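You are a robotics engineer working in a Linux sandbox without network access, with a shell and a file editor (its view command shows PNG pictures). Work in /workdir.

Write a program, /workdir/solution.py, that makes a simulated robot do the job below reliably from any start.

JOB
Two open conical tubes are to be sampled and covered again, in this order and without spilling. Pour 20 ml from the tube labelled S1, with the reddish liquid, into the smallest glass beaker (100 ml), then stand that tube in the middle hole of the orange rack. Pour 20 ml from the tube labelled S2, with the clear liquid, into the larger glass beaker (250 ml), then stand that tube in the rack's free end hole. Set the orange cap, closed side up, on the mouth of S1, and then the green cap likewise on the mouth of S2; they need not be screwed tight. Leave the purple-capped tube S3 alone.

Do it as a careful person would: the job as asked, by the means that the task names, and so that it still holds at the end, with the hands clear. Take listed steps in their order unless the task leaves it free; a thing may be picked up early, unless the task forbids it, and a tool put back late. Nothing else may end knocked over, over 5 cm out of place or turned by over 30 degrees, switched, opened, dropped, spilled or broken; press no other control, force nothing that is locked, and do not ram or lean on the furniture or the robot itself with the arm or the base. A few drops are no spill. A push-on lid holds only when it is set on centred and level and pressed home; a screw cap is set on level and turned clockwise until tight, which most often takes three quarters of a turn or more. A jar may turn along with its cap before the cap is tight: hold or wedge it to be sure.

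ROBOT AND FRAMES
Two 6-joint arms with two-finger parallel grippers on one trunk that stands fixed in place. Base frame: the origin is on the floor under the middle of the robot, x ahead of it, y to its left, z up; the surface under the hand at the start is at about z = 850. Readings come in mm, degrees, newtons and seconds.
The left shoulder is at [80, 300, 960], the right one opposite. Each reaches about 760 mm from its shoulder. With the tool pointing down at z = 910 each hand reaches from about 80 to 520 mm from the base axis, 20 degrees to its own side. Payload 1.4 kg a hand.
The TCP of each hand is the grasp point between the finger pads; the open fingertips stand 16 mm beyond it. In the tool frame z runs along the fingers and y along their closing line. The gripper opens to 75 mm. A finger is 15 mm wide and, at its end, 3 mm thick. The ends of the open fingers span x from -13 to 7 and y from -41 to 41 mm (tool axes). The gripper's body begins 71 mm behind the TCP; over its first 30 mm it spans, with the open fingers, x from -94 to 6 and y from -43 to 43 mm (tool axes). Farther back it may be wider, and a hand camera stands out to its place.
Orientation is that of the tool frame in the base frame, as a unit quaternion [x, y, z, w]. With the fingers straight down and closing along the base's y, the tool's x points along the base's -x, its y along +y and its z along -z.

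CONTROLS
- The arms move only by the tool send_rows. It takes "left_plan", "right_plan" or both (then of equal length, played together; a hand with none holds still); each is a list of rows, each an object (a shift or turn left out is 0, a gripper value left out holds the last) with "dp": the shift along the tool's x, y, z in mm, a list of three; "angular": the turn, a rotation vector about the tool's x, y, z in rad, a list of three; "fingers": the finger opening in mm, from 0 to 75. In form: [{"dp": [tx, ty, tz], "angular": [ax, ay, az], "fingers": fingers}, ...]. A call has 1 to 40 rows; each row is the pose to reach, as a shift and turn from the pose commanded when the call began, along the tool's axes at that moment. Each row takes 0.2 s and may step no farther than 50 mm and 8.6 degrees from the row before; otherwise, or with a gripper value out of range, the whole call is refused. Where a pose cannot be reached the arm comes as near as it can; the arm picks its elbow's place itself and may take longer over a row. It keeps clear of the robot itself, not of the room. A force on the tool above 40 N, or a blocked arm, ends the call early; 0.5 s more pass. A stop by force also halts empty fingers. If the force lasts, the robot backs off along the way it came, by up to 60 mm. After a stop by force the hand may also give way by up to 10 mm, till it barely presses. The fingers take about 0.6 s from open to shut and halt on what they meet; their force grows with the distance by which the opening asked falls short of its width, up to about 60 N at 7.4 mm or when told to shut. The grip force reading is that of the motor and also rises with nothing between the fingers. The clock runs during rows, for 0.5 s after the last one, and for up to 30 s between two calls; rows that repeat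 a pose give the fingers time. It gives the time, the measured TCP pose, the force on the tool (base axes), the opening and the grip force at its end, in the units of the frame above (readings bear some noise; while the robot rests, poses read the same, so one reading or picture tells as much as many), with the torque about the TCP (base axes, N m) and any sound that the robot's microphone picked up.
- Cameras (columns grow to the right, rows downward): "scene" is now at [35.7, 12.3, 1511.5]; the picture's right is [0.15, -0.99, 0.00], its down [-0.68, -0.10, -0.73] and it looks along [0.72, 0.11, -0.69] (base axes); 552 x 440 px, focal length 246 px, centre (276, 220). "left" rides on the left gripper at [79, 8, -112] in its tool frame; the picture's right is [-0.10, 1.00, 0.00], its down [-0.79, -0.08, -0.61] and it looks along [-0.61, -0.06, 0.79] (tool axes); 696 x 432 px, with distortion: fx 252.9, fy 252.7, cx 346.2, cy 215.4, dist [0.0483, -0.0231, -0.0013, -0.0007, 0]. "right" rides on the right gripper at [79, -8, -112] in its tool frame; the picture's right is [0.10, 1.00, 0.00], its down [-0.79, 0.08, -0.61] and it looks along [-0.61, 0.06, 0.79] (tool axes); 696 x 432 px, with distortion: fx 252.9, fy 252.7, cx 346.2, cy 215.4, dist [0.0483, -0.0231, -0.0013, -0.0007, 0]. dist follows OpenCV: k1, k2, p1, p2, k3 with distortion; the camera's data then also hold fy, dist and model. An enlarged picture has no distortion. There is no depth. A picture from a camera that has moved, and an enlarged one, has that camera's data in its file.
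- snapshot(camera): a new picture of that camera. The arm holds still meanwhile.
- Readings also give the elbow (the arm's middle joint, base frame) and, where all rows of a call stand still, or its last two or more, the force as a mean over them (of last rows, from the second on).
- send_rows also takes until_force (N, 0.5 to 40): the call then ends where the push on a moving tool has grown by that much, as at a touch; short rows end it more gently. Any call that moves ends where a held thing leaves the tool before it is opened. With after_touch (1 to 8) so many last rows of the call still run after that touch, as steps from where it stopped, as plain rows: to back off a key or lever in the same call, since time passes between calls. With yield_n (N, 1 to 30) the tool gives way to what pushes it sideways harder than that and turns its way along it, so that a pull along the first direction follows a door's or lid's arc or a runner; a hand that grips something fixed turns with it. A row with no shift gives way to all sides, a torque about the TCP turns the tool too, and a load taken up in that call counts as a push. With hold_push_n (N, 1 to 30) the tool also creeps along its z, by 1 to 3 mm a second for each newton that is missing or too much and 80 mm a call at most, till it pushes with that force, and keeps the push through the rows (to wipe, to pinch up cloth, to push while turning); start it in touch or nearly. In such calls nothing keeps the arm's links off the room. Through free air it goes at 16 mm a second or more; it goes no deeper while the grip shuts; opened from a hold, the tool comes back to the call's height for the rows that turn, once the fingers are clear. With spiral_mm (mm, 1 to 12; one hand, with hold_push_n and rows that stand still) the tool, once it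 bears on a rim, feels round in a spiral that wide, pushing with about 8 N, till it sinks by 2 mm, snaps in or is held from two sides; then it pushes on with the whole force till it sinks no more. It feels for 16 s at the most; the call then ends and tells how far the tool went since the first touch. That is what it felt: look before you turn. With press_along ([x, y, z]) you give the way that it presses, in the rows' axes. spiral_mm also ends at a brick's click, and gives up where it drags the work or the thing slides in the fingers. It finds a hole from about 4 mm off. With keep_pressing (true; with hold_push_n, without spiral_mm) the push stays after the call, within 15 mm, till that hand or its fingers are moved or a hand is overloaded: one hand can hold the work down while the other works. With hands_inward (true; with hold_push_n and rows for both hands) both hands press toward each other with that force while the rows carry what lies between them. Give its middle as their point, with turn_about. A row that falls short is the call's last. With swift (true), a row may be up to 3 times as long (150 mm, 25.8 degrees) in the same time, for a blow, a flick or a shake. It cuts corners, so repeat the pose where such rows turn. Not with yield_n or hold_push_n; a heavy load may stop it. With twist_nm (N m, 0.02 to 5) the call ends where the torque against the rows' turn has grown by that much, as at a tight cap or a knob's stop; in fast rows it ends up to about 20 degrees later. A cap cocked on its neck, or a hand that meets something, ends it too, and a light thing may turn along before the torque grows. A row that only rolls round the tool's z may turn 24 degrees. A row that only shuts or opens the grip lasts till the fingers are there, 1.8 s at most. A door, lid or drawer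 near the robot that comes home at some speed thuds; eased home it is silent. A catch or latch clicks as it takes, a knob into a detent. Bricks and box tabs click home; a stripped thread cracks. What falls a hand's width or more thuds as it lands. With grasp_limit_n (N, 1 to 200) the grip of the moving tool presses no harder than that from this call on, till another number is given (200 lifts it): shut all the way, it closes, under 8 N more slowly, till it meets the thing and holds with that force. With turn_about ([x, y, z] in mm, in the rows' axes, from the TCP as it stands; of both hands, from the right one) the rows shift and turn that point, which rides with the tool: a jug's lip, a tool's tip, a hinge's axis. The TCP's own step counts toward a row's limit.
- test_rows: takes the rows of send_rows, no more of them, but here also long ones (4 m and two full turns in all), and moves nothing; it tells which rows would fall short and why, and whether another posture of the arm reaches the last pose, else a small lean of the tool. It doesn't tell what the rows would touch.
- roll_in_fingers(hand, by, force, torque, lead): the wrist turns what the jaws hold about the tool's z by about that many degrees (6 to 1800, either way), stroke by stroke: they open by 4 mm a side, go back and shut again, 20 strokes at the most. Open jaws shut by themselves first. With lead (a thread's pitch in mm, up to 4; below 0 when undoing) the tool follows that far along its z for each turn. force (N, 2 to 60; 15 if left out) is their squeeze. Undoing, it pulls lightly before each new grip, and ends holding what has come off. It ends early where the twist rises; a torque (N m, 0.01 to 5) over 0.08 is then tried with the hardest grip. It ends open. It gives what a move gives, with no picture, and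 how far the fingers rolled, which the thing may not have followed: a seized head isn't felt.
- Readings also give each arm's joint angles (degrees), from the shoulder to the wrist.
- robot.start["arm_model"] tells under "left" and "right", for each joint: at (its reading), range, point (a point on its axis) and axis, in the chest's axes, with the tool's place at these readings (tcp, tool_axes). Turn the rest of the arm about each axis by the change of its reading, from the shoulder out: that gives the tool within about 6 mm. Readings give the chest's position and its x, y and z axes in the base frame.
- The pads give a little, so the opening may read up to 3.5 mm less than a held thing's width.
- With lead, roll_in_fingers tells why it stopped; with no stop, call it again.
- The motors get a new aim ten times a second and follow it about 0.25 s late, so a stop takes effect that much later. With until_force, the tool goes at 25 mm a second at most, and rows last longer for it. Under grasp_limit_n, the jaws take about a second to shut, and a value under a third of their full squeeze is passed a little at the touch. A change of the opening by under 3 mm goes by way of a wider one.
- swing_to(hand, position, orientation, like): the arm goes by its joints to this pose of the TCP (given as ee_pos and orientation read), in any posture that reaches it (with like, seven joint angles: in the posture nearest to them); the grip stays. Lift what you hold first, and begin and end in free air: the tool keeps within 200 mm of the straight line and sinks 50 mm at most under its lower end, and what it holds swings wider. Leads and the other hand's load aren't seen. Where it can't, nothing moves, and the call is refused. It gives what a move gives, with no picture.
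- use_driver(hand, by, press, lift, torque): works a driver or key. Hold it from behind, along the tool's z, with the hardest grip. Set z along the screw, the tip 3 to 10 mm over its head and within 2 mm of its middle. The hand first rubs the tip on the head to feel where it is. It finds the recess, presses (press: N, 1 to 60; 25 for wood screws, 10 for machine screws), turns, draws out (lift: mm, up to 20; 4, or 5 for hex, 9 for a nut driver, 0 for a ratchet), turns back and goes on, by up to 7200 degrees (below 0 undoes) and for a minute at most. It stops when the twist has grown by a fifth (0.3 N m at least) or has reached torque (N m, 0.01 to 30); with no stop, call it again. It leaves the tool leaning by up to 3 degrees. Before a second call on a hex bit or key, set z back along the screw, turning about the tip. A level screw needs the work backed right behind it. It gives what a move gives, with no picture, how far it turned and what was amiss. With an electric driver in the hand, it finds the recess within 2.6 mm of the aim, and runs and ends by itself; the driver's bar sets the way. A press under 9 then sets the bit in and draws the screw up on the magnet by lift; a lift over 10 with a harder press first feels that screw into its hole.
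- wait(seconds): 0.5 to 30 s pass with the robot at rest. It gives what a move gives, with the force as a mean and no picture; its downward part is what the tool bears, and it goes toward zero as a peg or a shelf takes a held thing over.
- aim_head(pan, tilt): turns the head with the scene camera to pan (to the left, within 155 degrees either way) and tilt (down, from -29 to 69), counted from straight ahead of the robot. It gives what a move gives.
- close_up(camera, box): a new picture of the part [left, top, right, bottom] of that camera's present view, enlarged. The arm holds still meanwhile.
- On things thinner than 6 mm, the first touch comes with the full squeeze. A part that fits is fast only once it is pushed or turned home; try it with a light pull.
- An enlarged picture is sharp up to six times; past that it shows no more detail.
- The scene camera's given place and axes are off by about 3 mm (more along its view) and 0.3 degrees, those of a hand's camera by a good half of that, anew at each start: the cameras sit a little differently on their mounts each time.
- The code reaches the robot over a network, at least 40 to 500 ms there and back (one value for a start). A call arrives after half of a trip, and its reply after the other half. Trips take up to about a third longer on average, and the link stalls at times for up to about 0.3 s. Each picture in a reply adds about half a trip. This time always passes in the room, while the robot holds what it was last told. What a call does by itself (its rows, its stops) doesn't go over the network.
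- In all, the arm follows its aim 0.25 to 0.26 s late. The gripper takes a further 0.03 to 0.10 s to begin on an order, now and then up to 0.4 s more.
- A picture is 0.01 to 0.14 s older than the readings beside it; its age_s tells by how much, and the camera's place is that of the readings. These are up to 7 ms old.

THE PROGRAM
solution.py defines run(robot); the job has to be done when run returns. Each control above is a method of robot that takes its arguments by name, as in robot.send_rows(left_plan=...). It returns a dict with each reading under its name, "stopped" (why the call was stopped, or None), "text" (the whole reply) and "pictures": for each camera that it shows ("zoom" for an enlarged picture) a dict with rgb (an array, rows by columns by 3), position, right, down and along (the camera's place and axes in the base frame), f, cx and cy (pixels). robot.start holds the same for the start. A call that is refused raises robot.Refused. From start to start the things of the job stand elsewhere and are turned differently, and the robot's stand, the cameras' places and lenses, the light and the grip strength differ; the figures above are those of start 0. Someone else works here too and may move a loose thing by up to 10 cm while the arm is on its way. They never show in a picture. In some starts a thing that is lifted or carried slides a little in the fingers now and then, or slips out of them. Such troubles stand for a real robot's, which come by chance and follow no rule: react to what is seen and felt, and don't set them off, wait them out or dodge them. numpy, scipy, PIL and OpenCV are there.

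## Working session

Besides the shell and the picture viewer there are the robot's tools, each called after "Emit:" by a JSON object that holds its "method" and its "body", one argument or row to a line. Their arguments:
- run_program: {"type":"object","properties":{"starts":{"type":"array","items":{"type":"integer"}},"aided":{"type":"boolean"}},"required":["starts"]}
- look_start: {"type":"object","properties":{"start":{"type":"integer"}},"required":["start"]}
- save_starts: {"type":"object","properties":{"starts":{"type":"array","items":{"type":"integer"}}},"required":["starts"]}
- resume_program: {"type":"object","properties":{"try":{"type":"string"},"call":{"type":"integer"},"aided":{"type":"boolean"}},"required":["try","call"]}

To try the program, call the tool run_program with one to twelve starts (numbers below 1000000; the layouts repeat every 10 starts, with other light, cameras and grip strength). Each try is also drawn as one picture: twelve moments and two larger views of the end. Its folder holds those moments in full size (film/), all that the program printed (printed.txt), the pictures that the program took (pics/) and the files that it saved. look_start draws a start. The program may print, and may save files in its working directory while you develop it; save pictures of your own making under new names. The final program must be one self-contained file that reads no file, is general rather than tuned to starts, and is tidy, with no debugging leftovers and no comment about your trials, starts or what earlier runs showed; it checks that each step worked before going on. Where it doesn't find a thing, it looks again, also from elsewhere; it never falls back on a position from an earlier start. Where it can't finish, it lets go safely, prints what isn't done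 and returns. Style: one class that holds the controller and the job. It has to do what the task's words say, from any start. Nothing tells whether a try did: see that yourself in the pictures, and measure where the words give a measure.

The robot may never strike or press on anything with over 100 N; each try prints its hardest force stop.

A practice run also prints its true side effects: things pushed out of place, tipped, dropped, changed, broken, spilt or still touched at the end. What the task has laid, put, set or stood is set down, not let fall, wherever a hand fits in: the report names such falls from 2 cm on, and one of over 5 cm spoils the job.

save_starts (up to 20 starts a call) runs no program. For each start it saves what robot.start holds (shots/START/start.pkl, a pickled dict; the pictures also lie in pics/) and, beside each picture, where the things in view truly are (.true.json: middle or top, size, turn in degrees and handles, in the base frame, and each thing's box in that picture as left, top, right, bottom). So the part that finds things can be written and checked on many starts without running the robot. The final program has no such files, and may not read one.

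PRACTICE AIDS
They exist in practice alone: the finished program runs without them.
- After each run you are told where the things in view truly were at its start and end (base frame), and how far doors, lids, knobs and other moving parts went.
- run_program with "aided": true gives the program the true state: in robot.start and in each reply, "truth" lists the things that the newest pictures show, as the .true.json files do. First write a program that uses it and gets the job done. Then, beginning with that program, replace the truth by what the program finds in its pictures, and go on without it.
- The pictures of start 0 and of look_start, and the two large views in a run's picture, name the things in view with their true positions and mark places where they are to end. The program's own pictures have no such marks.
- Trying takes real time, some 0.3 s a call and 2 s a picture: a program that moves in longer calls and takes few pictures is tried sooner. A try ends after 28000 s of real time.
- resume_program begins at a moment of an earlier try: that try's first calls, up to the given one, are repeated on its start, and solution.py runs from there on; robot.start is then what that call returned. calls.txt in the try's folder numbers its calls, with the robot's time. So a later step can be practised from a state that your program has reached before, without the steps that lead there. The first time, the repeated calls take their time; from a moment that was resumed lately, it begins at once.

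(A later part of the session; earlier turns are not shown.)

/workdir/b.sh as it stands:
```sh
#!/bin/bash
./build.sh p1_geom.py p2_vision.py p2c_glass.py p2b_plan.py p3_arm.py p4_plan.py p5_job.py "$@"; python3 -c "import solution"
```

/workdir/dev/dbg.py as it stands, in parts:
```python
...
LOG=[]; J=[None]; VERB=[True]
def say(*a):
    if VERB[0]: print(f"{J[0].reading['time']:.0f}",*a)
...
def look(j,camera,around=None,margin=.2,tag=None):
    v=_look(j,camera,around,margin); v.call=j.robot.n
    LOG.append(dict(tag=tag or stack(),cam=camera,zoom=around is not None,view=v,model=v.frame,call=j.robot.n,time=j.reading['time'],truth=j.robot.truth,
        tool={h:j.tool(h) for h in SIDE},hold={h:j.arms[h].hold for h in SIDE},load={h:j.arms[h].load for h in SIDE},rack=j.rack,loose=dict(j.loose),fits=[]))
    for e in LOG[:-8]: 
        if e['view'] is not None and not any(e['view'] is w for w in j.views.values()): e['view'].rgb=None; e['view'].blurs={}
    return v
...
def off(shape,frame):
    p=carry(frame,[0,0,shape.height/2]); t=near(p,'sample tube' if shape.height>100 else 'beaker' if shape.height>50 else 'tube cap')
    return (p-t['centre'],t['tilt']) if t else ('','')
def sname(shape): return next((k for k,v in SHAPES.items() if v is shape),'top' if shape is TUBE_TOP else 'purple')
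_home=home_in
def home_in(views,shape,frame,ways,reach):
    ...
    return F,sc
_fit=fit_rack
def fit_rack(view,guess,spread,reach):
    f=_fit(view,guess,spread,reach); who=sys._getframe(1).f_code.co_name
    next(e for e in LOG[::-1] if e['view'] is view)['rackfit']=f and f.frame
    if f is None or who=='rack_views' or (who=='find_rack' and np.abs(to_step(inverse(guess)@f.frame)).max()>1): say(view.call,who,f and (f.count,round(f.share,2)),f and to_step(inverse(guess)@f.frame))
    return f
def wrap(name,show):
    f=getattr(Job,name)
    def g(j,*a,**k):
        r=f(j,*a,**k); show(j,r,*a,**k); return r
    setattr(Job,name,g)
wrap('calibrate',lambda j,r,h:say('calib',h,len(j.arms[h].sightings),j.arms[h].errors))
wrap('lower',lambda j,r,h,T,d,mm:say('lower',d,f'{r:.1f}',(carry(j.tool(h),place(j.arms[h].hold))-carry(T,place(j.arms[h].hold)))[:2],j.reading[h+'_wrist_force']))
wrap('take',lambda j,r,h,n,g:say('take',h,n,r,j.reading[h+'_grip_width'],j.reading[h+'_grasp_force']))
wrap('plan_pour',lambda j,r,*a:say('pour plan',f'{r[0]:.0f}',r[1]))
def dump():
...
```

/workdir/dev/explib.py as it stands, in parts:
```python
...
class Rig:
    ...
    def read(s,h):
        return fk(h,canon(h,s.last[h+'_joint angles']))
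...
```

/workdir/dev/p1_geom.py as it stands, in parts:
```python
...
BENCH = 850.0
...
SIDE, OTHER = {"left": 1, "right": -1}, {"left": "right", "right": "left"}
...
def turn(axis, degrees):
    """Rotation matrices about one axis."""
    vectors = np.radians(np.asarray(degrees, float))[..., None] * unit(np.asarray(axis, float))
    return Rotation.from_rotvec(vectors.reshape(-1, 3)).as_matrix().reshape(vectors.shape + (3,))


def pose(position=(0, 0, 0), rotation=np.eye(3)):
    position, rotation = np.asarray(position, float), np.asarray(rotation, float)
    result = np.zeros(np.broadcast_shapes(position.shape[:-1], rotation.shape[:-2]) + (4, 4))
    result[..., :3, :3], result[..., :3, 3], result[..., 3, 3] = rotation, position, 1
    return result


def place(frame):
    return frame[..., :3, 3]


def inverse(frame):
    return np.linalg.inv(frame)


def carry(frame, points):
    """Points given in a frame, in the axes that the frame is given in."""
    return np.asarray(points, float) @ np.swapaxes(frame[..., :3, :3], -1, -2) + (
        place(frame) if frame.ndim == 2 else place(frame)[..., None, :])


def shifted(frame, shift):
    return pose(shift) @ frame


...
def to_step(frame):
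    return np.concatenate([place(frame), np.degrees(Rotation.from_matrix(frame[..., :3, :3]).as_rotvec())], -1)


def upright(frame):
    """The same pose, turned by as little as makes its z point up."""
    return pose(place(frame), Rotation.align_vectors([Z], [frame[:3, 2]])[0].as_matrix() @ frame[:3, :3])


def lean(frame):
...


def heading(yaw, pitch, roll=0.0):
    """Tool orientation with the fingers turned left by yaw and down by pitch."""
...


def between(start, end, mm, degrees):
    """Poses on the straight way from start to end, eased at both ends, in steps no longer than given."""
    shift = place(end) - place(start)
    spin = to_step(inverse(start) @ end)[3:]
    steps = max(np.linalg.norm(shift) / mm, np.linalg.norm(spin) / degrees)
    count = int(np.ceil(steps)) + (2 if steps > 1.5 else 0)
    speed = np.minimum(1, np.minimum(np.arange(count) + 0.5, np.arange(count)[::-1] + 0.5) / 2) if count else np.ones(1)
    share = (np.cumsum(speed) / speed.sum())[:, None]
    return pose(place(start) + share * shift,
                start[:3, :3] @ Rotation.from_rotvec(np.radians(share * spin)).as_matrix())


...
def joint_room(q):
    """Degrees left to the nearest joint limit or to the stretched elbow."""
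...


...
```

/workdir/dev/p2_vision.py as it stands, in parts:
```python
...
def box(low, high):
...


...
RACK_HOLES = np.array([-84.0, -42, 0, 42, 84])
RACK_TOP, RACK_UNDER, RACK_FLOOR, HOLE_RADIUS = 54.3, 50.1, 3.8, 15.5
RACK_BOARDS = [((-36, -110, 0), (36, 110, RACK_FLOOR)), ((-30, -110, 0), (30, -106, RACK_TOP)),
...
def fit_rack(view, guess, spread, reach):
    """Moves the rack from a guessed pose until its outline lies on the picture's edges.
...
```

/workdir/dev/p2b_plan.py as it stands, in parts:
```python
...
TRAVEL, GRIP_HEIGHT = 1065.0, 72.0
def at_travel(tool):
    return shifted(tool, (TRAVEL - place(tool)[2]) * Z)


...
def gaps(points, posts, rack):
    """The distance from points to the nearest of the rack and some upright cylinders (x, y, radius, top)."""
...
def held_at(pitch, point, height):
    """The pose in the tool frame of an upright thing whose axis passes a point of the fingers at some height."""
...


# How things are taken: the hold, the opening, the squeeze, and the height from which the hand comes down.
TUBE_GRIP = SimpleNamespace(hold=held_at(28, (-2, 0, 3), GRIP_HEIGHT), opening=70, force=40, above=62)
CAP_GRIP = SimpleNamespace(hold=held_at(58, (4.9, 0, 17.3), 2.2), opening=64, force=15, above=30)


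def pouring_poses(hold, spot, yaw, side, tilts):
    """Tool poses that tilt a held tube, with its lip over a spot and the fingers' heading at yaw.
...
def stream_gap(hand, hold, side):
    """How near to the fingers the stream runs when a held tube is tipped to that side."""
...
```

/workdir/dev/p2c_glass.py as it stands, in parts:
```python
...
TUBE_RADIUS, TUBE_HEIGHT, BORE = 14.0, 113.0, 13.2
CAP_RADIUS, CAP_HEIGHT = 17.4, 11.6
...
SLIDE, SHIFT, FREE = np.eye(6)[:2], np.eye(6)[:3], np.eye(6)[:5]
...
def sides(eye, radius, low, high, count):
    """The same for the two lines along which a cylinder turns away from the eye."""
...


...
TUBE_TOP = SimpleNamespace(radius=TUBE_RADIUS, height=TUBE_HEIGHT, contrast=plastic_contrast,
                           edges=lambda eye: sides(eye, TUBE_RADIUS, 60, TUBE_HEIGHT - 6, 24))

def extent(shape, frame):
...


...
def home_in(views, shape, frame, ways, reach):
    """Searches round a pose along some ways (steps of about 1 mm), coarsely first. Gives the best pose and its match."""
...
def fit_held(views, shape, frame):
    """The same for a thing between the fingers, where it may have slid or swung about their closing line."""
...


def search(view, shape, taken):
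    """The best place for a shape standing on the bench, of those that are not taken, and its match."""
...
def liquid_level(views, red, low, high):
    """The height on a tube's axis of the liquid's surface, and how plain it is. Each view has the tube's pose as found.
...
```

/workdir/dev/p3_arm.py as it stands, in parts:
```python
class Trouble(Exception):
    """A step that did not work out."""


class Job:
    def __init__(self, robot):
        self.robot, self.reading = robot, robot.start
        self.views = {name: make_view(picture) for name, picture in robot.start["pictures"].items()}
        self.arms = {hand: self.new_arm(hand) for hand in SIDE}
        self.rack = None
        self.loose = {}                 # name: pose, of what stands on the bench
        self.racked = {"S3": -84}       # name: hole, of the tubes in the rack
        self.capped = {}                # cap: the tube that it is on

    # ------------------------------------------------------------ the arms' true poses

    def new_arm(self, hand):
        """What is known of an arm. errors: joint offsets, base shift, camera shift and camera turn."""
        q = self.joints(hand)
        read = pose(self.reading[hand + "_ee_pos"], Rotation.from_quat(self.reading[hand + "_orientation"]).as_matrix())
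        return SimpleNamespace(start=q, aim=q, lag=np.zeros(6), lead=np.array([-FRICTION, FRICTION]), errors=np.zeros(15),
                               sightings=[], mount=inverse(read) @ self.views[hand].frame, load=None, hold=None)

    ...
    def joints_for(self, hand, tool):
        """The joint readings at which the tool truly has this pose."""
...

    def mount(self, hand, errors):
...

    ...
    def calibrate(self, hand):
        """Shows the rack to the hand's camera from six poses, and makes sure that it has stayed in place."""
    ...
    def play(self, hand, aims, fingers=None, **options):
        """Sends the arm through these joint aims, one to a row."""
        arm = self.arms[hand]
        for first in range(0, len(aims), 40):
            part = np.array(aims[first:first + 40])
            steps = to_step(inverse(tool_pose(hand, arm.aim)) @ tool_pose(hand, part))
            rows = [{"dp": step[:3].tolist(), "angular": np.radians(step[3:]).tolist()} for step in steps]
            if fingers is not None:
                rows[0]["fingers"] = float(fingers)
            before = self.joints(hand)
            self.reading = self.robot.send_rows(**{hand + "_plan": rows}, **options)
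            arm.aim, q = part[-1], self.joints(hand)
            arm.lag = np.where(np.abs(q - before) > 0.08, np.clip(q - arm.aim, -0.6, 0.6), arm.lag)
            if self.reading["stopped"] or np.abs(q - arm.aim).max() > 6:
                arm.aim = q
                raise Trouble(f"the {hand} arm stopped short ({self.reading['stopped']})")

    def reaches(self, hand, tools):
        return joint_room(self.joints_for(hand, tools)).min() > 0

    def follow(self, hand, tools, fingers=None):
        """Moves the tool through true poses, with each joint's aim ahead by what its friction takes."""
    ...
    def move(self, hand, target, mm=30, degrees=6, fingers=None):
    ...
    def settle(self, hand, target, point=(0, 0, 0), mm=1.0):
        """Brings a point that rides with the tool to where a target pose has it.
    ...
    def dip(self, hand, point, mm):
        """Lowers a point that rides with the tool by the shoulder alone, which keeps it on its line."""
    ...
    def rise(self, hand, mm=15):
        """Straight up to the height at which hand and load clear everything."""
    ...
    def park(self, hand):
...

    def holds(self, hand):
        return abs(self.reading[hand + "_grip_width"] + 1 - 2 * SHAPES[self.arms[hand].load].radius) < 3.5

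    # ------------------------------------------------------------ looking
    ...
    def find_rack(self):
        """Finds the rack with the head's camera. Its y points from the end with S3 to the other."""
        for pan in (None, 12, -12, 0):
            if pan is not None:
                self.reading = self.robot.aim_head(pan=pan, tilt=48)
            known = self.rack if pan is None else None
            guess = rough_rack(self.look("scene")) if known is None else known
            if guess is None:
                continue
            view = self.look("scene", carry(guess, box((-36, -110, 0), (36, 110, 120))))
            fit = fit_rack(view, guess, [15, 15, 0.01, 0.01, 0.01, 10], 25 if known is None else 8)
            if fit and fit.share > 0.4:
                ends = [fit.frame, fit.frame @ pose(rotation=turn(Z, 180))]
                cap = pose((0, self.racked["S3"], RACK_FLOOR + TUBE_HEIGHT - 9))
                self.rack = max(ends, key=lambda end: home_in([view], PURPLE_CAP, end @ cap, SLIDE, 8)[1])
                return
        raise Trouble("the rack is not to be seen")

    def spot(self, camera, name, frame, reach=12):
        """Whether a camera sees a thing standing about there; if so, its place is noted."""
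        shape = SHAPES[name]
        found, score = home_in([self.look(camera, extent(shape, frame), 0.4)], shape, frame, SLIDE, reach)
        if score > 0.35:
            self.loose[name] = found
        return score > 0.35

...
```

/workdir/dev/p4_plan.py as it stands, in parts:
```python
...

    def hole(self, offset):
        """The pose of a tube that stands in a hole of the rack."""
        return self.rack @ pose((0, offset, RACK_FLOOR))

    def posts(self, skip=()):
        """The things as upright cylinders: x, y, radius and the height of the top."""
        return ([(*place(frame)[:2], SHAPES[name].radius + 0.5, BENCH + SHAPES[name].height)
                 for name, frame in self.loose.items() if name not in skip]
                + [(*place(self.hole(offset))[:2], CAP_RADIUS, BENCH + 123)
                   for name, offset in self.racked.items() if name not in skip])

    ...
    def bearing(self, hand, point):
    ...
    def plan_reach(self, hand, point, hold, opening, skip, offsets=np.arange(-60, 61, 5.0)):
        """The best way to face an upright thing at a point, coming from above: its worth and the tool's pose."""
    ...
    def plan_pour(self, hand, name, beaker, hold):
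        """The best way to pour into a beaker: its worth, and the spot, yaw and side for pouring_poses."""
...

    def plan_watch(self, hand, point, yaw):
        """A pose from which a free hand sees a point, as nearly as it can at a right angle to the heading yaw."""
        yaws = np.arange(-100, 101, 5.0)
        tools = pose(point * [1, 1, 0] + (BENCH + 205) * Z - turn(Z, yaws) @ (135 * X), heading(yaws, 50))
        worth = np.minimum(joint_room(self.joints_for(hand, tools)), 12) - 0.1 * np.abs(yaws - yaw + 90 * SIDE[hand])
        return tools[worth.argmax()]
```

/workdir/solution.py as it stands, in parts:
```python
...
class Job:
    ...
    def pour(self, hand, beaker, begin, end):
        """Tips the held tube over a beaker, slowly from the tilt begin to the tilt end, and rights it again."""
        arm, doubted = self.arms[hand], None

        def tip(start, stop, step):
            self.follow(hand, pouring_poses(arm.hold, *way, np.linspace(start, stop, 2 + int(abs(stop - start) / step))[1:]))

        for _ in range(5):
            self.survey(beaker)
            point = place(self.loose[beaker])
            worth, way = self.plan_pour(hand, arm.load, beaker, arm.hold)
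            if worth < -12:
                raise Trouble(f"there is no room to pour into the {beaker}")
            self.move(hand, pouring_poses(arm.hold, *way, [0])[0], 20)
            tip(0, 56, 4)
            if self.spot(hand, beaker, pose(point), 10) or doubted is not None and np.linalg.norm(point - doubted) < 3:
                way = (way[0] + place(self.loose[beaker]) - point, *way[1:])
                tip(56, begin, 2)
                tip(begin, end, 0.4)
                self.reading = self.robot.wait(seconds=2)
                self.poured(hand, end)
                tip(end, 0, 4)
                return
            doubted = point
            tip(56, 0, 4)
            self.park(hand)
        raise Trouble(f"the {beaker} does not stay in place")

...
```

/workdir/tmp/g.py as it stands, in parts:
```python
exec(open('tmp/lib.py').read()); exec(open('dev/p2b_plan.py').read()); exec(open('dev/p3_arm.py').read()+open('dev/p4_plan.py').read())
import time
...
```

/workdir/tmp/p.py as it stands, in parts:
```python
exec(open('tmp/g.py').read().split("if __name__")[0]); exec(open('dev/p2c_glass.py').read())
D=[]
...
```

```bash
cd /workdir && python3 - <<'E'
exec(open('/workdir/tmp/lib.py').read())
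for p in ((-2,0,3),(-3,0,0),(-3,0,-2)):
    h=held_at(28,p,72); print(p,[round(stream_gap('left',h,s),1) for s in (40,48,56,64,72)])
E
python3 - <<'E'
s=open('/workdir/dev/p3_arm.py').read()
s=s.replace('''    """A step that did not work out."""

''','''    """A step that did not work out."""


class Slipped(Trouble):
    """A thing is not, or no longer, where the hand should have brought it."""

''',1)
s=s.replace('''        self.capped = {}                # cap: the tube that it is on
''','''        self.capped = {}                # cap: the tube that it is on
        self.seen = {}                  # name: the latest pictures of it from above
        self.full = {}                  # name: the level in a tube before pouring
''')
s=s.replace('''                raise Trouble(f"the {hand} arm stopped short ({self.reading['stopped']})")

''','''                raise Trouble(f"the {hand} arm stopped short ({self.reading['stopped']})")
            if arm.load and not self.holds(hand, arm.load):
                lost, arm.load = arm.load, None
                raise Slipped(f"{lost} slips out of the fingers")

''')
s=s.replace('''    def holds(self, hand):
        return abs(self.reading[hand + "_grip_width"] + 1 - 2 * SHAPES[self.arms[hand].load].radius) < 3.5
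''','''    def holds(self, hand, name):
        return abs(self.reading[hand + "_grip_width"] + 1 - 2 * SHAPES[name].radius) < 4
''')
a=s.index('    def spot(')
s=s[:a]+'''    def spot(self, camera, name, frame, ways=SLIDE, reach=12, plain=0.5):
        """A picture that shows a thing plainly near a pose, with its pose there as found; else None."""
        shape = SHAPES[name]
        view = self.look(camera, extent(shape, frame), 0.4)
        view.found, score = home_in([view], shape, frame, ways, reach)
        return view if score > plain else None

    def hunt(self, camera, views, name):
        """Searches pictures of the bench for a thing, takes a closer look and notes its place. Tells whether it is there."""
        def taken(spots):
            return gaps(spots + Z, self.posts([name]), self.rack) < SHAPES[name].radius - 6

        frame, score = max((search(view, SHAPES[name], taken) for view in views), key=lambda found: found[1])
        view = score > 0.25 and self.spot(camera, name, frame, plain=0.45)
        if view:
            self.loose[name], self.seen[name] = view.found, [view]
        return bool(view)

    def survey(self, needed=None):
        """Brings the places of all things up to date. For one that is needed now the hands' cameras search too."""
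        self.find_rack()
        views = [self.look("scene", box((345, y - 150, BENCH), (720, y + 150, BENCH + 80)), 0) for y in (-170, 0, 170)]
        away = [arm.load for arm in self.arms.values()] + [*self.racked, *self.capped]
        before, self.loose = self.loose, {}
        for name in (name for name in SHAPES if name not in away):
            if name in before and name != needed and max(
                    home_in([view], SHAPES[name], before[name], SLIDE, 4)[1] for view in views) > 0.65:
                self.loose[name] = before[name]
            elif not self.hunt("scene", views, name) and name in before and name != needed:
                self.loose[name] = before[name]
        for hand, y in [(hand, y) for y in (170, 270) for hand in SIDE]:
            if needed and needed not in self.loose:
                self.move(hand, pose((400, y * SIDE[hand], TRAVEL + 30), heading(-10 * SIDE[hand], 62)), 20)
                self.hunt(hand, [self.look(hand)], needed)
                self.park(hand)
        if needed and needed not in self.loose:
            raise Trouble(f"{needed} is not to be seen")
'''
open('/workdir/dev/p3_arm.py','w').write(s)

s=open('/workdir/dev/p4_plan.py').read()
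a=s.index('    def plan_watch(')
s=s[:a]+'''    def plan_watch(self, hand, point, yaw):
        """A pose from which a free hand sees a point over the rack, heading as nearly as it can along yaw."""
        yaws = np.arange(-100, 101, 5.0)
        tools = pose(point * [1, 1, 0] + (BENCH + 205) * Z - turn(Z, yaws) @ (135 * X), heading(yaws, 50))
        worth = np.minimum(joint_room(self.joints_for(hand, tools)), 12) - 0.1 * np.abs(yaws - yaw)
        return tools[worth.argmax()]

    def plan_peek(self, hand, point, yaw):
        """The steepest pose just above a thing on the bench from which the hand sees it whole."""
        pitches = np.arange(60, 35, -2.0)
        tools = pose(point + 148 * Z - np.outer(20 + 5 * (60 - pitches), turn(Z, yaw) @ X), heading(yaw, pitches))
        return tools[np.minimum(joint_room(self.joints_for(hand, at_travel(tools))), joint_room(self.joints_for(hand, tools))).clip(max=3).argmax()]
'''
open('/workdir/dev/p4_plan.py','w').write(s)

s=open('/workdir/dev/p1_geom.py').read()
s=s.replace('''def between(start''','''def yaw_of(tool):
    return np.degrees(np.arctan2(tool[..., 1, 2], tool[..., 0, 2]))


def between(start''')
open('/workdir/dev/p1_geom.py','w').write(s)

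s=open('/workdir/dev/p2b_plan.py').read()
s=s.replace("return shifted(tool, (TRAVEL - place(tool)[2]) * Z)","return shifted(tool, (TRAVEL - place(tool)[..., 2:]) * Z)")
s=s.replace('''# How things are taken: the hold, the opening, the squeeze, and the height from which the hand comes down.
TUBE_GRIP = SimpleNamespace(hold=held_at(28, (-2, 0, 3), GRIP_HEIGHT), opening=70, force=40, above=62)
CAP_GRIP = SimpleNamespace(hold=held_at(58, (4.9, 0, 17.3), 2.2), opening=64, force=15, above=30)
''','''# How things are taken: the hold, the opening, the squeeze, the height from which the hand comes straight
# down, and the heights at which it looks again.
TUBE_GRIP = SimpleNamespace(hold=held_at(28, (-3, 0, 0), GRIP_HEIGHT), opening=70, force=55, above=76, looks=(0,))
CAP_GRIP = SimpleNamespace(hold=held_at(58, (4.9, 0, 17.3), 2.2), opening=64, force=15, above=40, looks=(25, 6))

# Pouring: the fall of the level in a tube for the dose and for one ml, and the least tilt at which it runs.
DOSE, MM_PER_ML = 20.0, 1000 / (np.pi * BORE ** 2)
MM_PER_DEGREE = 3.8


def brim_tilt(level):
    """The tilt at which a tube that is filled to this level begins to run."""
    return 74 + (72 - level) / MM_PER_DEGREE
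''')
open('/workdir/dev/p2b_plan.py','w').write(s)
E
cat > /workdir/dev/p5_job.py <<'E'

    # ------------------------------------------------------------ picking up

    def pick_up(self, name):
        """Takes a thing from the bench and gives the hand that has it."""
        grip, doubted = TUBE_GRIP if name in HOLES else CAP_GRIP, np.full(3, np.inf)
        for _ in range(6):
            self.survey(name)
            point = place(self.loose[name])
            plans = {hand: self.plan_reach(hand, point, grip.hold, grip.opening, [name]) for hand in SIDE}
            hand = max(SIDE, key=lambda hand: min(plans[hand][0], 8) + 0.02 * SIDE[hand] * point[1])
            worth, tool = plans[hand]
            if worth < -2:
                raise Trouble(f"there is no room to take {name}")
            sure, doubted = np.linalg.norm(point - doubted) < 3, point
            tool = self.close_in(hand, name, grip, tool, sure)
            if tool is not None and self.take(hand, name, grip, tool):
                return hand
            self.park(hand)
        raise Trouble(f"{name} could not be picked up")

    def close_in(self, hand, name, grip, tool, sure):
        """Brings the open fingers down round a thing, guided by their camera. Gives the pose aimed at.

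        Gives None if the thing is no longer seen there, unless the head's camera has made sure of it.
        """
        peek = self.plan_peek(hand, place(self.loose[name]) * [1, 1, 0] + BENCH * Z, yaw_of(tool))
        self.move(hand, at_travel(peek), fingers=grip.opening)
        self.move(hand, peek, 20)
        view = self.spot(hand, name, tool @ grip.hold, SHIFT, 12, 0.6)
        if view:
            tool = view.found @ inverse(grip.hold)
            self.seen[name].append(view)
        elif not sure:
            return None
        self.move(hand, shifted(tool, grip.above * Z), 20)
        for height in grip.looks:
            self.move(hand, shifted(tool, height * Z), 12)
            view = self.spot(hand, name, tool @ grip.hold, SHIFT, 5, 0.5)
            if view:
                tool = view.found @ inverse(grip.hold)
            elif not sure:
                return None
        self.move(hand, tool, 6)
        self.settle(hand, tool)
        return tool

    def take(self, hand, name, grip, tool):
        """Shuts the fingers on a thing and lifts it. Tells whether it was between them."""
        arm = self.arms[hand]
        arm.hold = inverse(self.tool(hand)) @ pose(place(tool @ grip.hold), upright(self.tool(hand) @ grip.hold)[:3, :3])
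        arm.hold[1, 3] = 0
        self.grip(hand, 0, grasp_limit_n=grip.force)
        self.grip(hand, None)
        if not self.holds(hand, name):
            self.grip(hand, grip.opening)
            return False
        arm.load, arm.origin = name, place(self.loose.pop(name))
        self.move(hand, shifted(self.tool(hand), 12 * Z), 3)
        self.rise(hand, 12)
        return True

    def let_go(self, hand):
        self.arms[hand].load = None
        self.grip(hand, 56)
        self.rise(hand, 10)

    def show_load(self, hand, pitch):
        """Holds the load before the bare bench and takes a picture of it."""
        arm = self.arms[hand]
        self.move(hand, pose((335, 40 + 310 * SIDE[hand], TRAVEL - 2 * (pitch - 50)), heading(2.5 - 2.5 * SIDE[hand], pitch)), 20)
        return self.look(hand, extent(SHAPES[arm.load], self.tool(hand) @ arm.hold), 0.25)

    def check_hold(self, hand):
        """Sees how the load now sits in the fingers. Gives pictures of it at two leans, with its pose as found."""
        arm = self.arms[hand]
        self.park(hand)
        views = [self.show_load(hand, pitch) for pitch in (76, 54)]
        tools = [view.frame @ inverse(self.mount(hand, arm.errors)) for view in views]
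        frame, score = fit_held(views[:1], SHAPES[arm.load], tools[0] @ arm.hold)
        if score < 0.3:
            raise Trouble(f"{arm.load} is not to be made out between the fingers")
        arm.hold = inverse(tools[0]) @ frame
        for view, tool in zip(views, tools):
            view.found = tool @ arm.hold
        return views

    # ------------------------------------------------------------ pouring

    def tip(self, hand, way, start, stop, step):
        tilts = np.linspace(start, stop, 2 + int(abs(stop - start) / step))[1:]
        self.follow(hand, pouring_poses(self.arms[hand].hold, *way, tilts))

    def lean_over(self, hand, beaker, way):
        """Brings the tube, tipped short of running, over a beaker that is seen to be there. Gives the way of pouring."""
        arm, doubted = self.arms[hand], np.full(3, np.inf)
        for _ in range(5):
            fresh, sure = way is None, False
            if fresh:
                self.survey(beaker)
                worth, way = self.plan_pour(hand, arm.load, beaker, arm.hold)
                if worth < -12:
                    raise Trouble(f"there is no room to pour into the {beaker}")
                sure, doubted = np.linalg.norm(place(self.loose[beaker]) - doubted) < 3, place(self.loose[beaker])
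            self.move(hand, pouring_poses(arm.hold, *way, [0])[0], 20)
            self.tip(hand, way, 0, 56, 4)
            foot = pose(way[0] * [1, 1, 0] + BENCH * Z)
            view = self.spot(hand, beaker, foot, SLIDE, 12 if fresh else 4, 0.15)
            if view and fresh:
                return way[0] + place(view.found) - place(foot), *way[1:]
            if view or sure:
                return way
            self.tip(hand, way, 56, 0, 4)
            self.park(hand)
            way = None
        raise Trouble(f"the {beaker} does not stay in place")

    def pour(self, hand, way, begin, end):
        """Tips the tube slowly from the tilt begin to the tilt end, and rights it again. Gives the tilt reached."""
        self.tip(hand, way, 56, begin, 2)
        self.tip(hand, way, begin, end, 0.4)
        self.reading = self.robot.wait(seconds=2)
        reached = lean(self.tool(hand) @ self.arms[hand].hold)
        self.tip(hand, way, end, 0, 4)
        return reached

    def dispense(self, hand, beaker):
        """Pours the dose in portions, each of which leaves a little to be done, and reads the level between them."""
        name = self.arms[hand].load
        level, plain, *_ = liquid_level(self.seen[name], name == "S1", 22 if name in self.full else 54, 100)
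        if plain < 0.15:
            raise Trouble(f"the level in {name} is not to be read")
        goal = self.full.setdefault(name, level) - DOSE * MM_PER_ML
        self.check_hold(hand)
        tilt, way = brim_tilt(level), None
        for _ in range(10):
            if level - goal < 0.8 * MM_PER_ML:
                print(f"{(self.full[name] - level) / MM_PER_ML:.1f} ml of {name} are in the {beaker}.")
                return
            again, way = way, self.lean_over(hand, beaker, way)
            portion = (level - goal) * (0.9 if way is again else 0.72)
            tilt = self.pour(hand, way, tilt - 3, tilt + portion / MM_PER_DEGREE)
            level, plain, *_ = liquid_level(self.check_hold(hand), name == "S1", 20, level + 2)
            if plain < 0.15:
                raise Trouble(f"the level in {name} is not to be read")
        raise Trouble(f"too little runs out of {name}")

    # ------------------------------------------------------------ setting down, watched by both hands

    def rack_views(self, around):
        """Enlarged pictures from both hands, with the cameras' poses taken from the rack; None if it has moved."""
        views = {}
        for hand in SIDE:
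            wide = self.look(hand)
            fit = fit_rack(wide, self.rack, [6, 6, 3, 0.7, 0.7, 1.5], 14)
            if not fit or np.linalg.norm(place(fit.frame) - place(self.rack)) > 12:
                return None
            views[hand] = self.look(hand, around)
            views[hand].frame = self.rack @ inverse(fit.frame) @ wide.frame
        return views

    def opening(self, name, tube):
        """Where a tube enters its hole or, once it stands there, where its mouth is."""
        return carry(tube, (TUBE_HEIGHT if name in self.racked else RACK_TOP - RACK_FLOOR) * Z)

    def see_load(self, hand, name):
        """How far the load's foot is from the opening for the tube name; None if something is not where it should be."""
        arm, tube = self.arms[hand], self.hole(HOLES[name])
        shape = SHAPES[arm.load]
        views = self.rack_views(np.vstack([extent(shape, self.tool(hand) @ arm.hold), carry(tube, 45 * Z)]))
        if not views:
            return None
        own = views[hand].frame @ inverse(self.mount(hand, arm.errors))
        frame, score = fit_held(views.values(), shape, own @ arm.hold)
        if name in self.racked:
            tube, plain = home_in(views.values(), TUBE_TOP, tube, SLIDE, 4)
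            score = min(score, plain)
        if score < 0.3:
            return None
        arm.hold = inverse(own) @ frame
        return place(frame) - self.opening(name, tube)

    def enter(self, hand, name):
        """Lines the load up over the opening for the tube name and lowers it a little. Gives how deep it has gone."""
        arm, other = self.arms[hand], OTHER[hand]
        goal = self.opening(name, self.hole(HOLES[name]))
        worth, tool = self.plan_reach(hand, goal - (0 if name in self.racked else RACK_TOP - RACK_FLOOR) * Z, arm.hold, 56,
                                      [name], -SIDE[hand] * np.arange(-20, 41, 5.0))
        if worth < -2:
            raise Trouble(f"there is no room to set {arm.load} down")
        self.move(hand, at_travel(tool), 20)
        self.move(other, self.plan_watch(other, goal, yaw_of(tool) + 90 * SIDE[hand]), fingers=75)
        for look, height in enumerate((22, 4, 4, 4, 4)):
            tool = pose(goal + height * Z, upright(self.tool(hand) @ arm.hold)[:3, :3]) @ inverse(arm.hold)
            if look < 2:
                self.move(hand, tool, 8)
            if look > 0:
                self.settle(hand, tool, place(arm.hold), 0.55)
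            miss = self.see_load(hand, name)
            if miss is None:
                return 0
            goal = place(self.tool(hand) @ arm.hold) - miss
            if look > 0 and np.linalg.norm(miss[:2]) < 0.6 + 0.15 * look:
                break
        self.dip(hand, place(arm.hold), miss[2] + 8)
        return (goal - place(self.tool(hand) @ arm.hold))[2]

    def withdraw(self, hand):
        self.rise(hand, 8)
        self.park(OTHER[hand])
        self.park(hand)

    def inspect(self, name, shape, frame):
        """Sees with both hands how a thing that has been let go sits at a tube's hole. Gives its pose, or None."""
        for hand in SIDE:
            self.move(hand, self.plan_watch(hand, place(frame), -45 * SIDE[hand]), 20, fingers=75)
        views = self.rack_views(np.vstack([extent(shape, frame), carry(self.hole(HOLES[name]), 45 * Z)]))
        for hand in SIDE:
            self.park(hand)
        found, score = home_in(views.values(), shape, frame, FREE, 4) if views else (None, 0)
        return found if score > 0.3 else None

    def stand_in_rack(self, hand, name):
        arm, hole = self.arms[hand], HOLES[name]
        for _ in range(5):
            self.survey()
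            depth = self.enter(hand, name)
            if depth > 3:
                down = shifted(self.tool(hand), (depth - RACK_TOP + RACK_FLOOR - 1) * Z)
                self.move(hand, down, 5)
                if place(self.tool(hand))[2] - place(down)[2] < 6:
                    break
            self.withdraw(hand)
            self.check_hold(hand)
        else:
            raise Trouble(f"{name} does not go into the rack")
        self.let_go(hand)
        self.racked[name] = hole
        self.withdraw(hand)
        self.find_rack()
        if self.inspect(name, TUBE_TOP, self.hole(hole)) is None:
            raise Trouble(f"{name} is not seen standing in the rack")

    def cover(self, hand, name):
        arm, cap = self.arms[hand], self.arms[hand].load
        for _ in range(5):
            if self.enter(hand, name) > 2.5:
                break
            self.withdraw(hand)
            self.survey()
        else:
            raise Trouble(f"the {cap} does not go onto {name}")
        self.let_go(hand)
        self.withdraw(hand)
        self.find_rack()
        mouth = self.opening(name, self.hole(HOLES[name]))
        found = self.inspect(name, SHAPES[cap], pose(mouth - 4 * Z))
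        if found is None:
            raise Slipped(f"the {cap} does not stay on {name}")
        self.capped[cap] = name

    # ------------------------------------------------------------ the job

    def get_ready(self):
        for hand in SIDE:
            self.move(hand, shifted(self.tool(hand), 70 * Z))
            self.move(hand, pose((345, 340 * SIDE[hand], TRAVEL), heading(0, 56)))
        self.reading = self.robot.aim_head(pan=0, tilt=48)
        self.find_rack()
        for hand in SIDE:
            self.calibrate(hand)

    def with_load(self, name, action, target):
        """Does something with a thing in the hand, which is picked up first, and again if it slips away."""
        for left in (3, 2, 1, 0):
            try:
                return action(next((hand for hand in SIDE if self.arms[hand].load == name), None) or self.pick_up(name), target)
            except Slipped:
                if not left:
                    raise
                for hand in SIDE:
                    self.park(hand)

    def give_up(self):
        """Stands what a hand still holds where it was taken from, and takes the hands out of the way."""
        for hand, arm in self.arms.items():
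            try:
                self.rise(hand)
                if arm.load:
                    _, tool = self.plan_reach(hand, arm.origin, arm.hold, 56, [])
                    self.move(hand, at_travel(tool), 20)
                    self.move(hand, tool, 8)
                    self.let_go(hand)
                self.park(hand)
            except (Trouble, self.robot.Refused) as trouble:
                print(f"The {hand} hand stays where it is: {trouble}.")

    def run(self):
        steps = [("pour 20 ml from S1 into the small beaker", "S1", self.dispense, "small beaker"),
                 ("stand S1 in the middle hole", "S1", self.stand_in_rack, "S1"),
                 ("pour 20 ml from S2 into the large beaker", "S2", self.dispense, "large beaker"),
                 ("stand S2 in the free end hole", "S2", self.stand_in_rack, "S2"),
                 ("set the orange cap on S1", "orange cap", self.cover, "S1"),
                 ("set the green cap on S2", "green cap", self.cover, "S2")]
        try:
            self.get_ready()
            while steps:
                self.with_load(*steps[0][1:])
                steps.pop(0)
            print("Both tubes are sampled, in the rack and covered.")
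        except (Trouble, self.robot.Refused) as trouble:
            self.give_up()
            print(f"Stopped: {trouble}. Not done: {'; '.join(step[0] for step in steps)}.")


def run(robot):
    Job(robot).run()
E
cd /workdir && python3 - <<'E'
s=open('dev/p3_arm.py').read()
s=s.replace('''self.racked = {"S3": -84}       # name: hole, of the tubes in the rack''','''self.racked = {"S3"}            # the tubes in the rack''')
s=s.replace('self.racked["S3"]','HOLES["S3"]').replace("load=None, hold=None)","load=None, hold=None, origin=None)")
open('dev/p3_arm.py','w').write(s)
s=open('dev/p4_plan.py').read()
s=s.replace('''    def hole(self, offset):
        """The pose of a tube that stands in a hole of the rack."""
        return self.rack @ pose((0, offset, RACK_FLOOR))''','''    def hole(self, name):
        """The pose of a tube that stands in its hole of the rack."""
        return self.rack @ pose((0, HOLES[name], RACK_FLOOR))''')
s=s.replace('''                + [(*place(self.hole(offset))[:2], CAP_RADIUS, BENCH + 123)
                   for name, offset in self.racked.items() if name not in skip])''','''                + [(*place(self.hole(name))[:2], CAP_RADIUS, BENCH + 123) for name in self.racked if name not in skip])''')
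open('dev/p4_plan.py','w').write(s)
s=open('dev/p5_job.py').read()
s=s.replace("self.hole(HOLES[name])","self.hole(name)").replace("arm, hole = self.arms[hand], HOLES[name]\n        for _ in range(5):","for _ in range(5):").replace("self.racked[name] = hole","self.racked.add(name)").replace("self.hole(hole)","self.hole(name)")
s=s.replace("arm, cap = self.arms[hand], self.arms[hand].load","cap = self.arms[hand].load")
open('dev/p5_job.py','w').write(s)
s=open('dev/p2_vision.py').read()
s=s.replace("RACK_TOP, RACK_UNDER",'HOLES = {"S3": RACK_HOLES[0], "S1": RACK_HOLES[2], "S2": RACK_HOLES[4]}\nRACK_TOP, RACK_UNDER',1)
open('dev/p2_vision.py','w').write(s)
s=open('dev/p2c_glass.py').read()
s=s.replace('''edges=lambda eye: sides(eye, TUBE_RADIUS, 60, TUBE_HEIGHT - 6, 24))''','''edges=lambda eye: sides(eye, TUBE_RADIUS, 60, TUBE_HEIGHT - 6, 24))''')
open('dev/p2c_glass.py','w').write(s)
E
./b.sh
```

```text
(-2, 0, 3) [np.float64(16.8), np.float64(14.9), np.float64(13.0), np.float64(10.7), np.float64(8.0)]
(-3, 0, 0) [np.float64(15.6), np.float64(13.8), np.float64(11.7), np.float64(9.3), np.float64(6.7)]
(-3, 0, -2) [np.float64(14.6), np.float64(12.8), np.float64(10.6), np.float64(8.1), np.float64(5.4)]
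```

```bash
cd /workdir && python3 - <<'E'
s=open('dev/p5_job.py').read()
s=s.replace("portion = (level - goal) * (0.9 if way is again else 0.72)","portion = 0.9 * (level - goal) if way is again else level - goal - 5.5 * MM_PER_ML")
open('dev/p5_job.py','w').write(s)
s=open('dev/dbg.py').read()
a=s.index('_home=home_in'); b=s.index('_fit=fit_rack')
s=s[:a]+'''_home=home_in; _held=fit_held
def note(views,shape,frame,F,sc,who,n):
    e=next(e for e in LOG[::-1] if e['view'] is views[0]); e['fits'].append(dict(name=sname(shape),calls=[v.call for v in views],guess=frame,frame=F,score=sc))
    d=to_step(inverse(frame)@F)
    if n==5 and shape.height>100: d[:3]=carry(inverse(frame)@F,72*Z)-72*Z
    if e['cam']!='scene' or sc<.6: say(e['call'],who,e['cam'][0],sname(shape),f'{sc:.2f}','d',d[:n],*(['err',*off(shape,F)] if J[0].robot.truth else []),f'{lean(F):.1f}' if n>3 else '')
def home_in(views,shape,frame,ways,reach):
    views=list(views); F,sc=_home(views,shape,frame,ways,reach); who=sys._getframe(1).f_code.co_name
    if who not in('<genexpr>','<lambda>','<listcomp>','fit_held'): note(views,shape,frame,F,sc,who,len(ways))
    return F,sc
def fit_held(views,shape,frame):
    views=list(views); F,sc=_held(views,shape,frame); note(views,shape,frame,F,sc,'held',5); return F,sc
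_level=liquid_level
def liquid_level(views,red,low,high):
    r=_level(views,red,low,high); say('LEVEL',[v.call for v in views],f'{r[0]:.1f} {r[1]:.2f}/{r[2]:.2f}',[f'{_level([v],red,low,high)[0]:.1f}' for v in views])
    for v in views: v.level=r[0]
    return r
'''+s[b:]
s=s.replace("for e in LOG[:-8]: \n        if e['view'] is not None and not any(e['view'] is w for w in j.views.values())","for e in LOG[:-8]: \n        if e['view'] is not None and not any(e['view'] is w for w in [*j.views.values(),*sum(j.seen.values(),[])])")
s=s.replace("if f is None or who=='rack_views' or","if f is None or (who=='rack_views' and f.share<.55) or")
a=s.index("wrap('lower'"); b=s.index("wrap('plan_pour'")
s=s[:a]+'''wrap('take',lambda j,r,h,n,g,T:say('take',h,n,r,j.reading[h+'_grip_width'],j.reading[h+'_grasp_force']))
wrap('pour',lambda j,r,h,w,b,e:say(f'POUR {e:.1f} reached {r:.1f}'))
wrap('see_load',lambda j,r,h,n:say('   miss',r))
wrap('enter',lambda j,r,h,n:say(f'ENTER {r:.1f}',j.reading[h+'_wrist_force']))
wrap('inspect',lambda j,r,n,s,F:say('INSPECT',n,r is not None and (place(r)-place(F),round(lean(r),1))))
_init=Trouble.__init__
def tinit(s,*a): _init(s,*a); say('TROUBLE',*a)
Trouble.__init__=tinit
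'''+s[b:]
s=s.replace("say('pour plan',f'{r[0]:.0f}',r[1])","say('pour plan',f'{r[0]:.0f}',r[1][0],f'{r[1][1]:.0f}',r[1][2])")
open('dev/dbg.py','w').write(s)
E
cat > dev/e9.py <<'E'
_chk=Job.check_hold
def check_hold(j,h):
    v=_chk(j,h); n=j.arms[h].load; b={'S1':'small beaker','S2':'large beaker'}[n]
    if n=='S1' and b in j.loose:
        o=OTHER[h]; p=place(j.loose[b]); yaw=j.bearing(o,p)
        T=pose(p*[1,1,0]+1010*Z-turn(Z,yaw)@(130*X),heading(yaw,45))
        j.move(o,at_travel(T)); j.move(o,T); j.look(o,extent(SHAPES[b],j.loose[b]),.1,tag='depth'); j.park(o)
    return v
Job.check_hold=check_hold
_tip=Job.tip
def tip(j,h,way,a,b,step):
    if b==0 and a>60:
        F=j.tool(h)@j.arms[h].hold; j.look(h,extent(SHAPES[j.arms[h].load],F),tag='tipped'); say('tipped',f'{lean(F):.1f}',*off(SHAPES['S1'],F))
    _tip(j,h,way,a,b,step)
Job.tip=tip
E
./b.sh dbg.py e9.py
```

```text
(no output)
```

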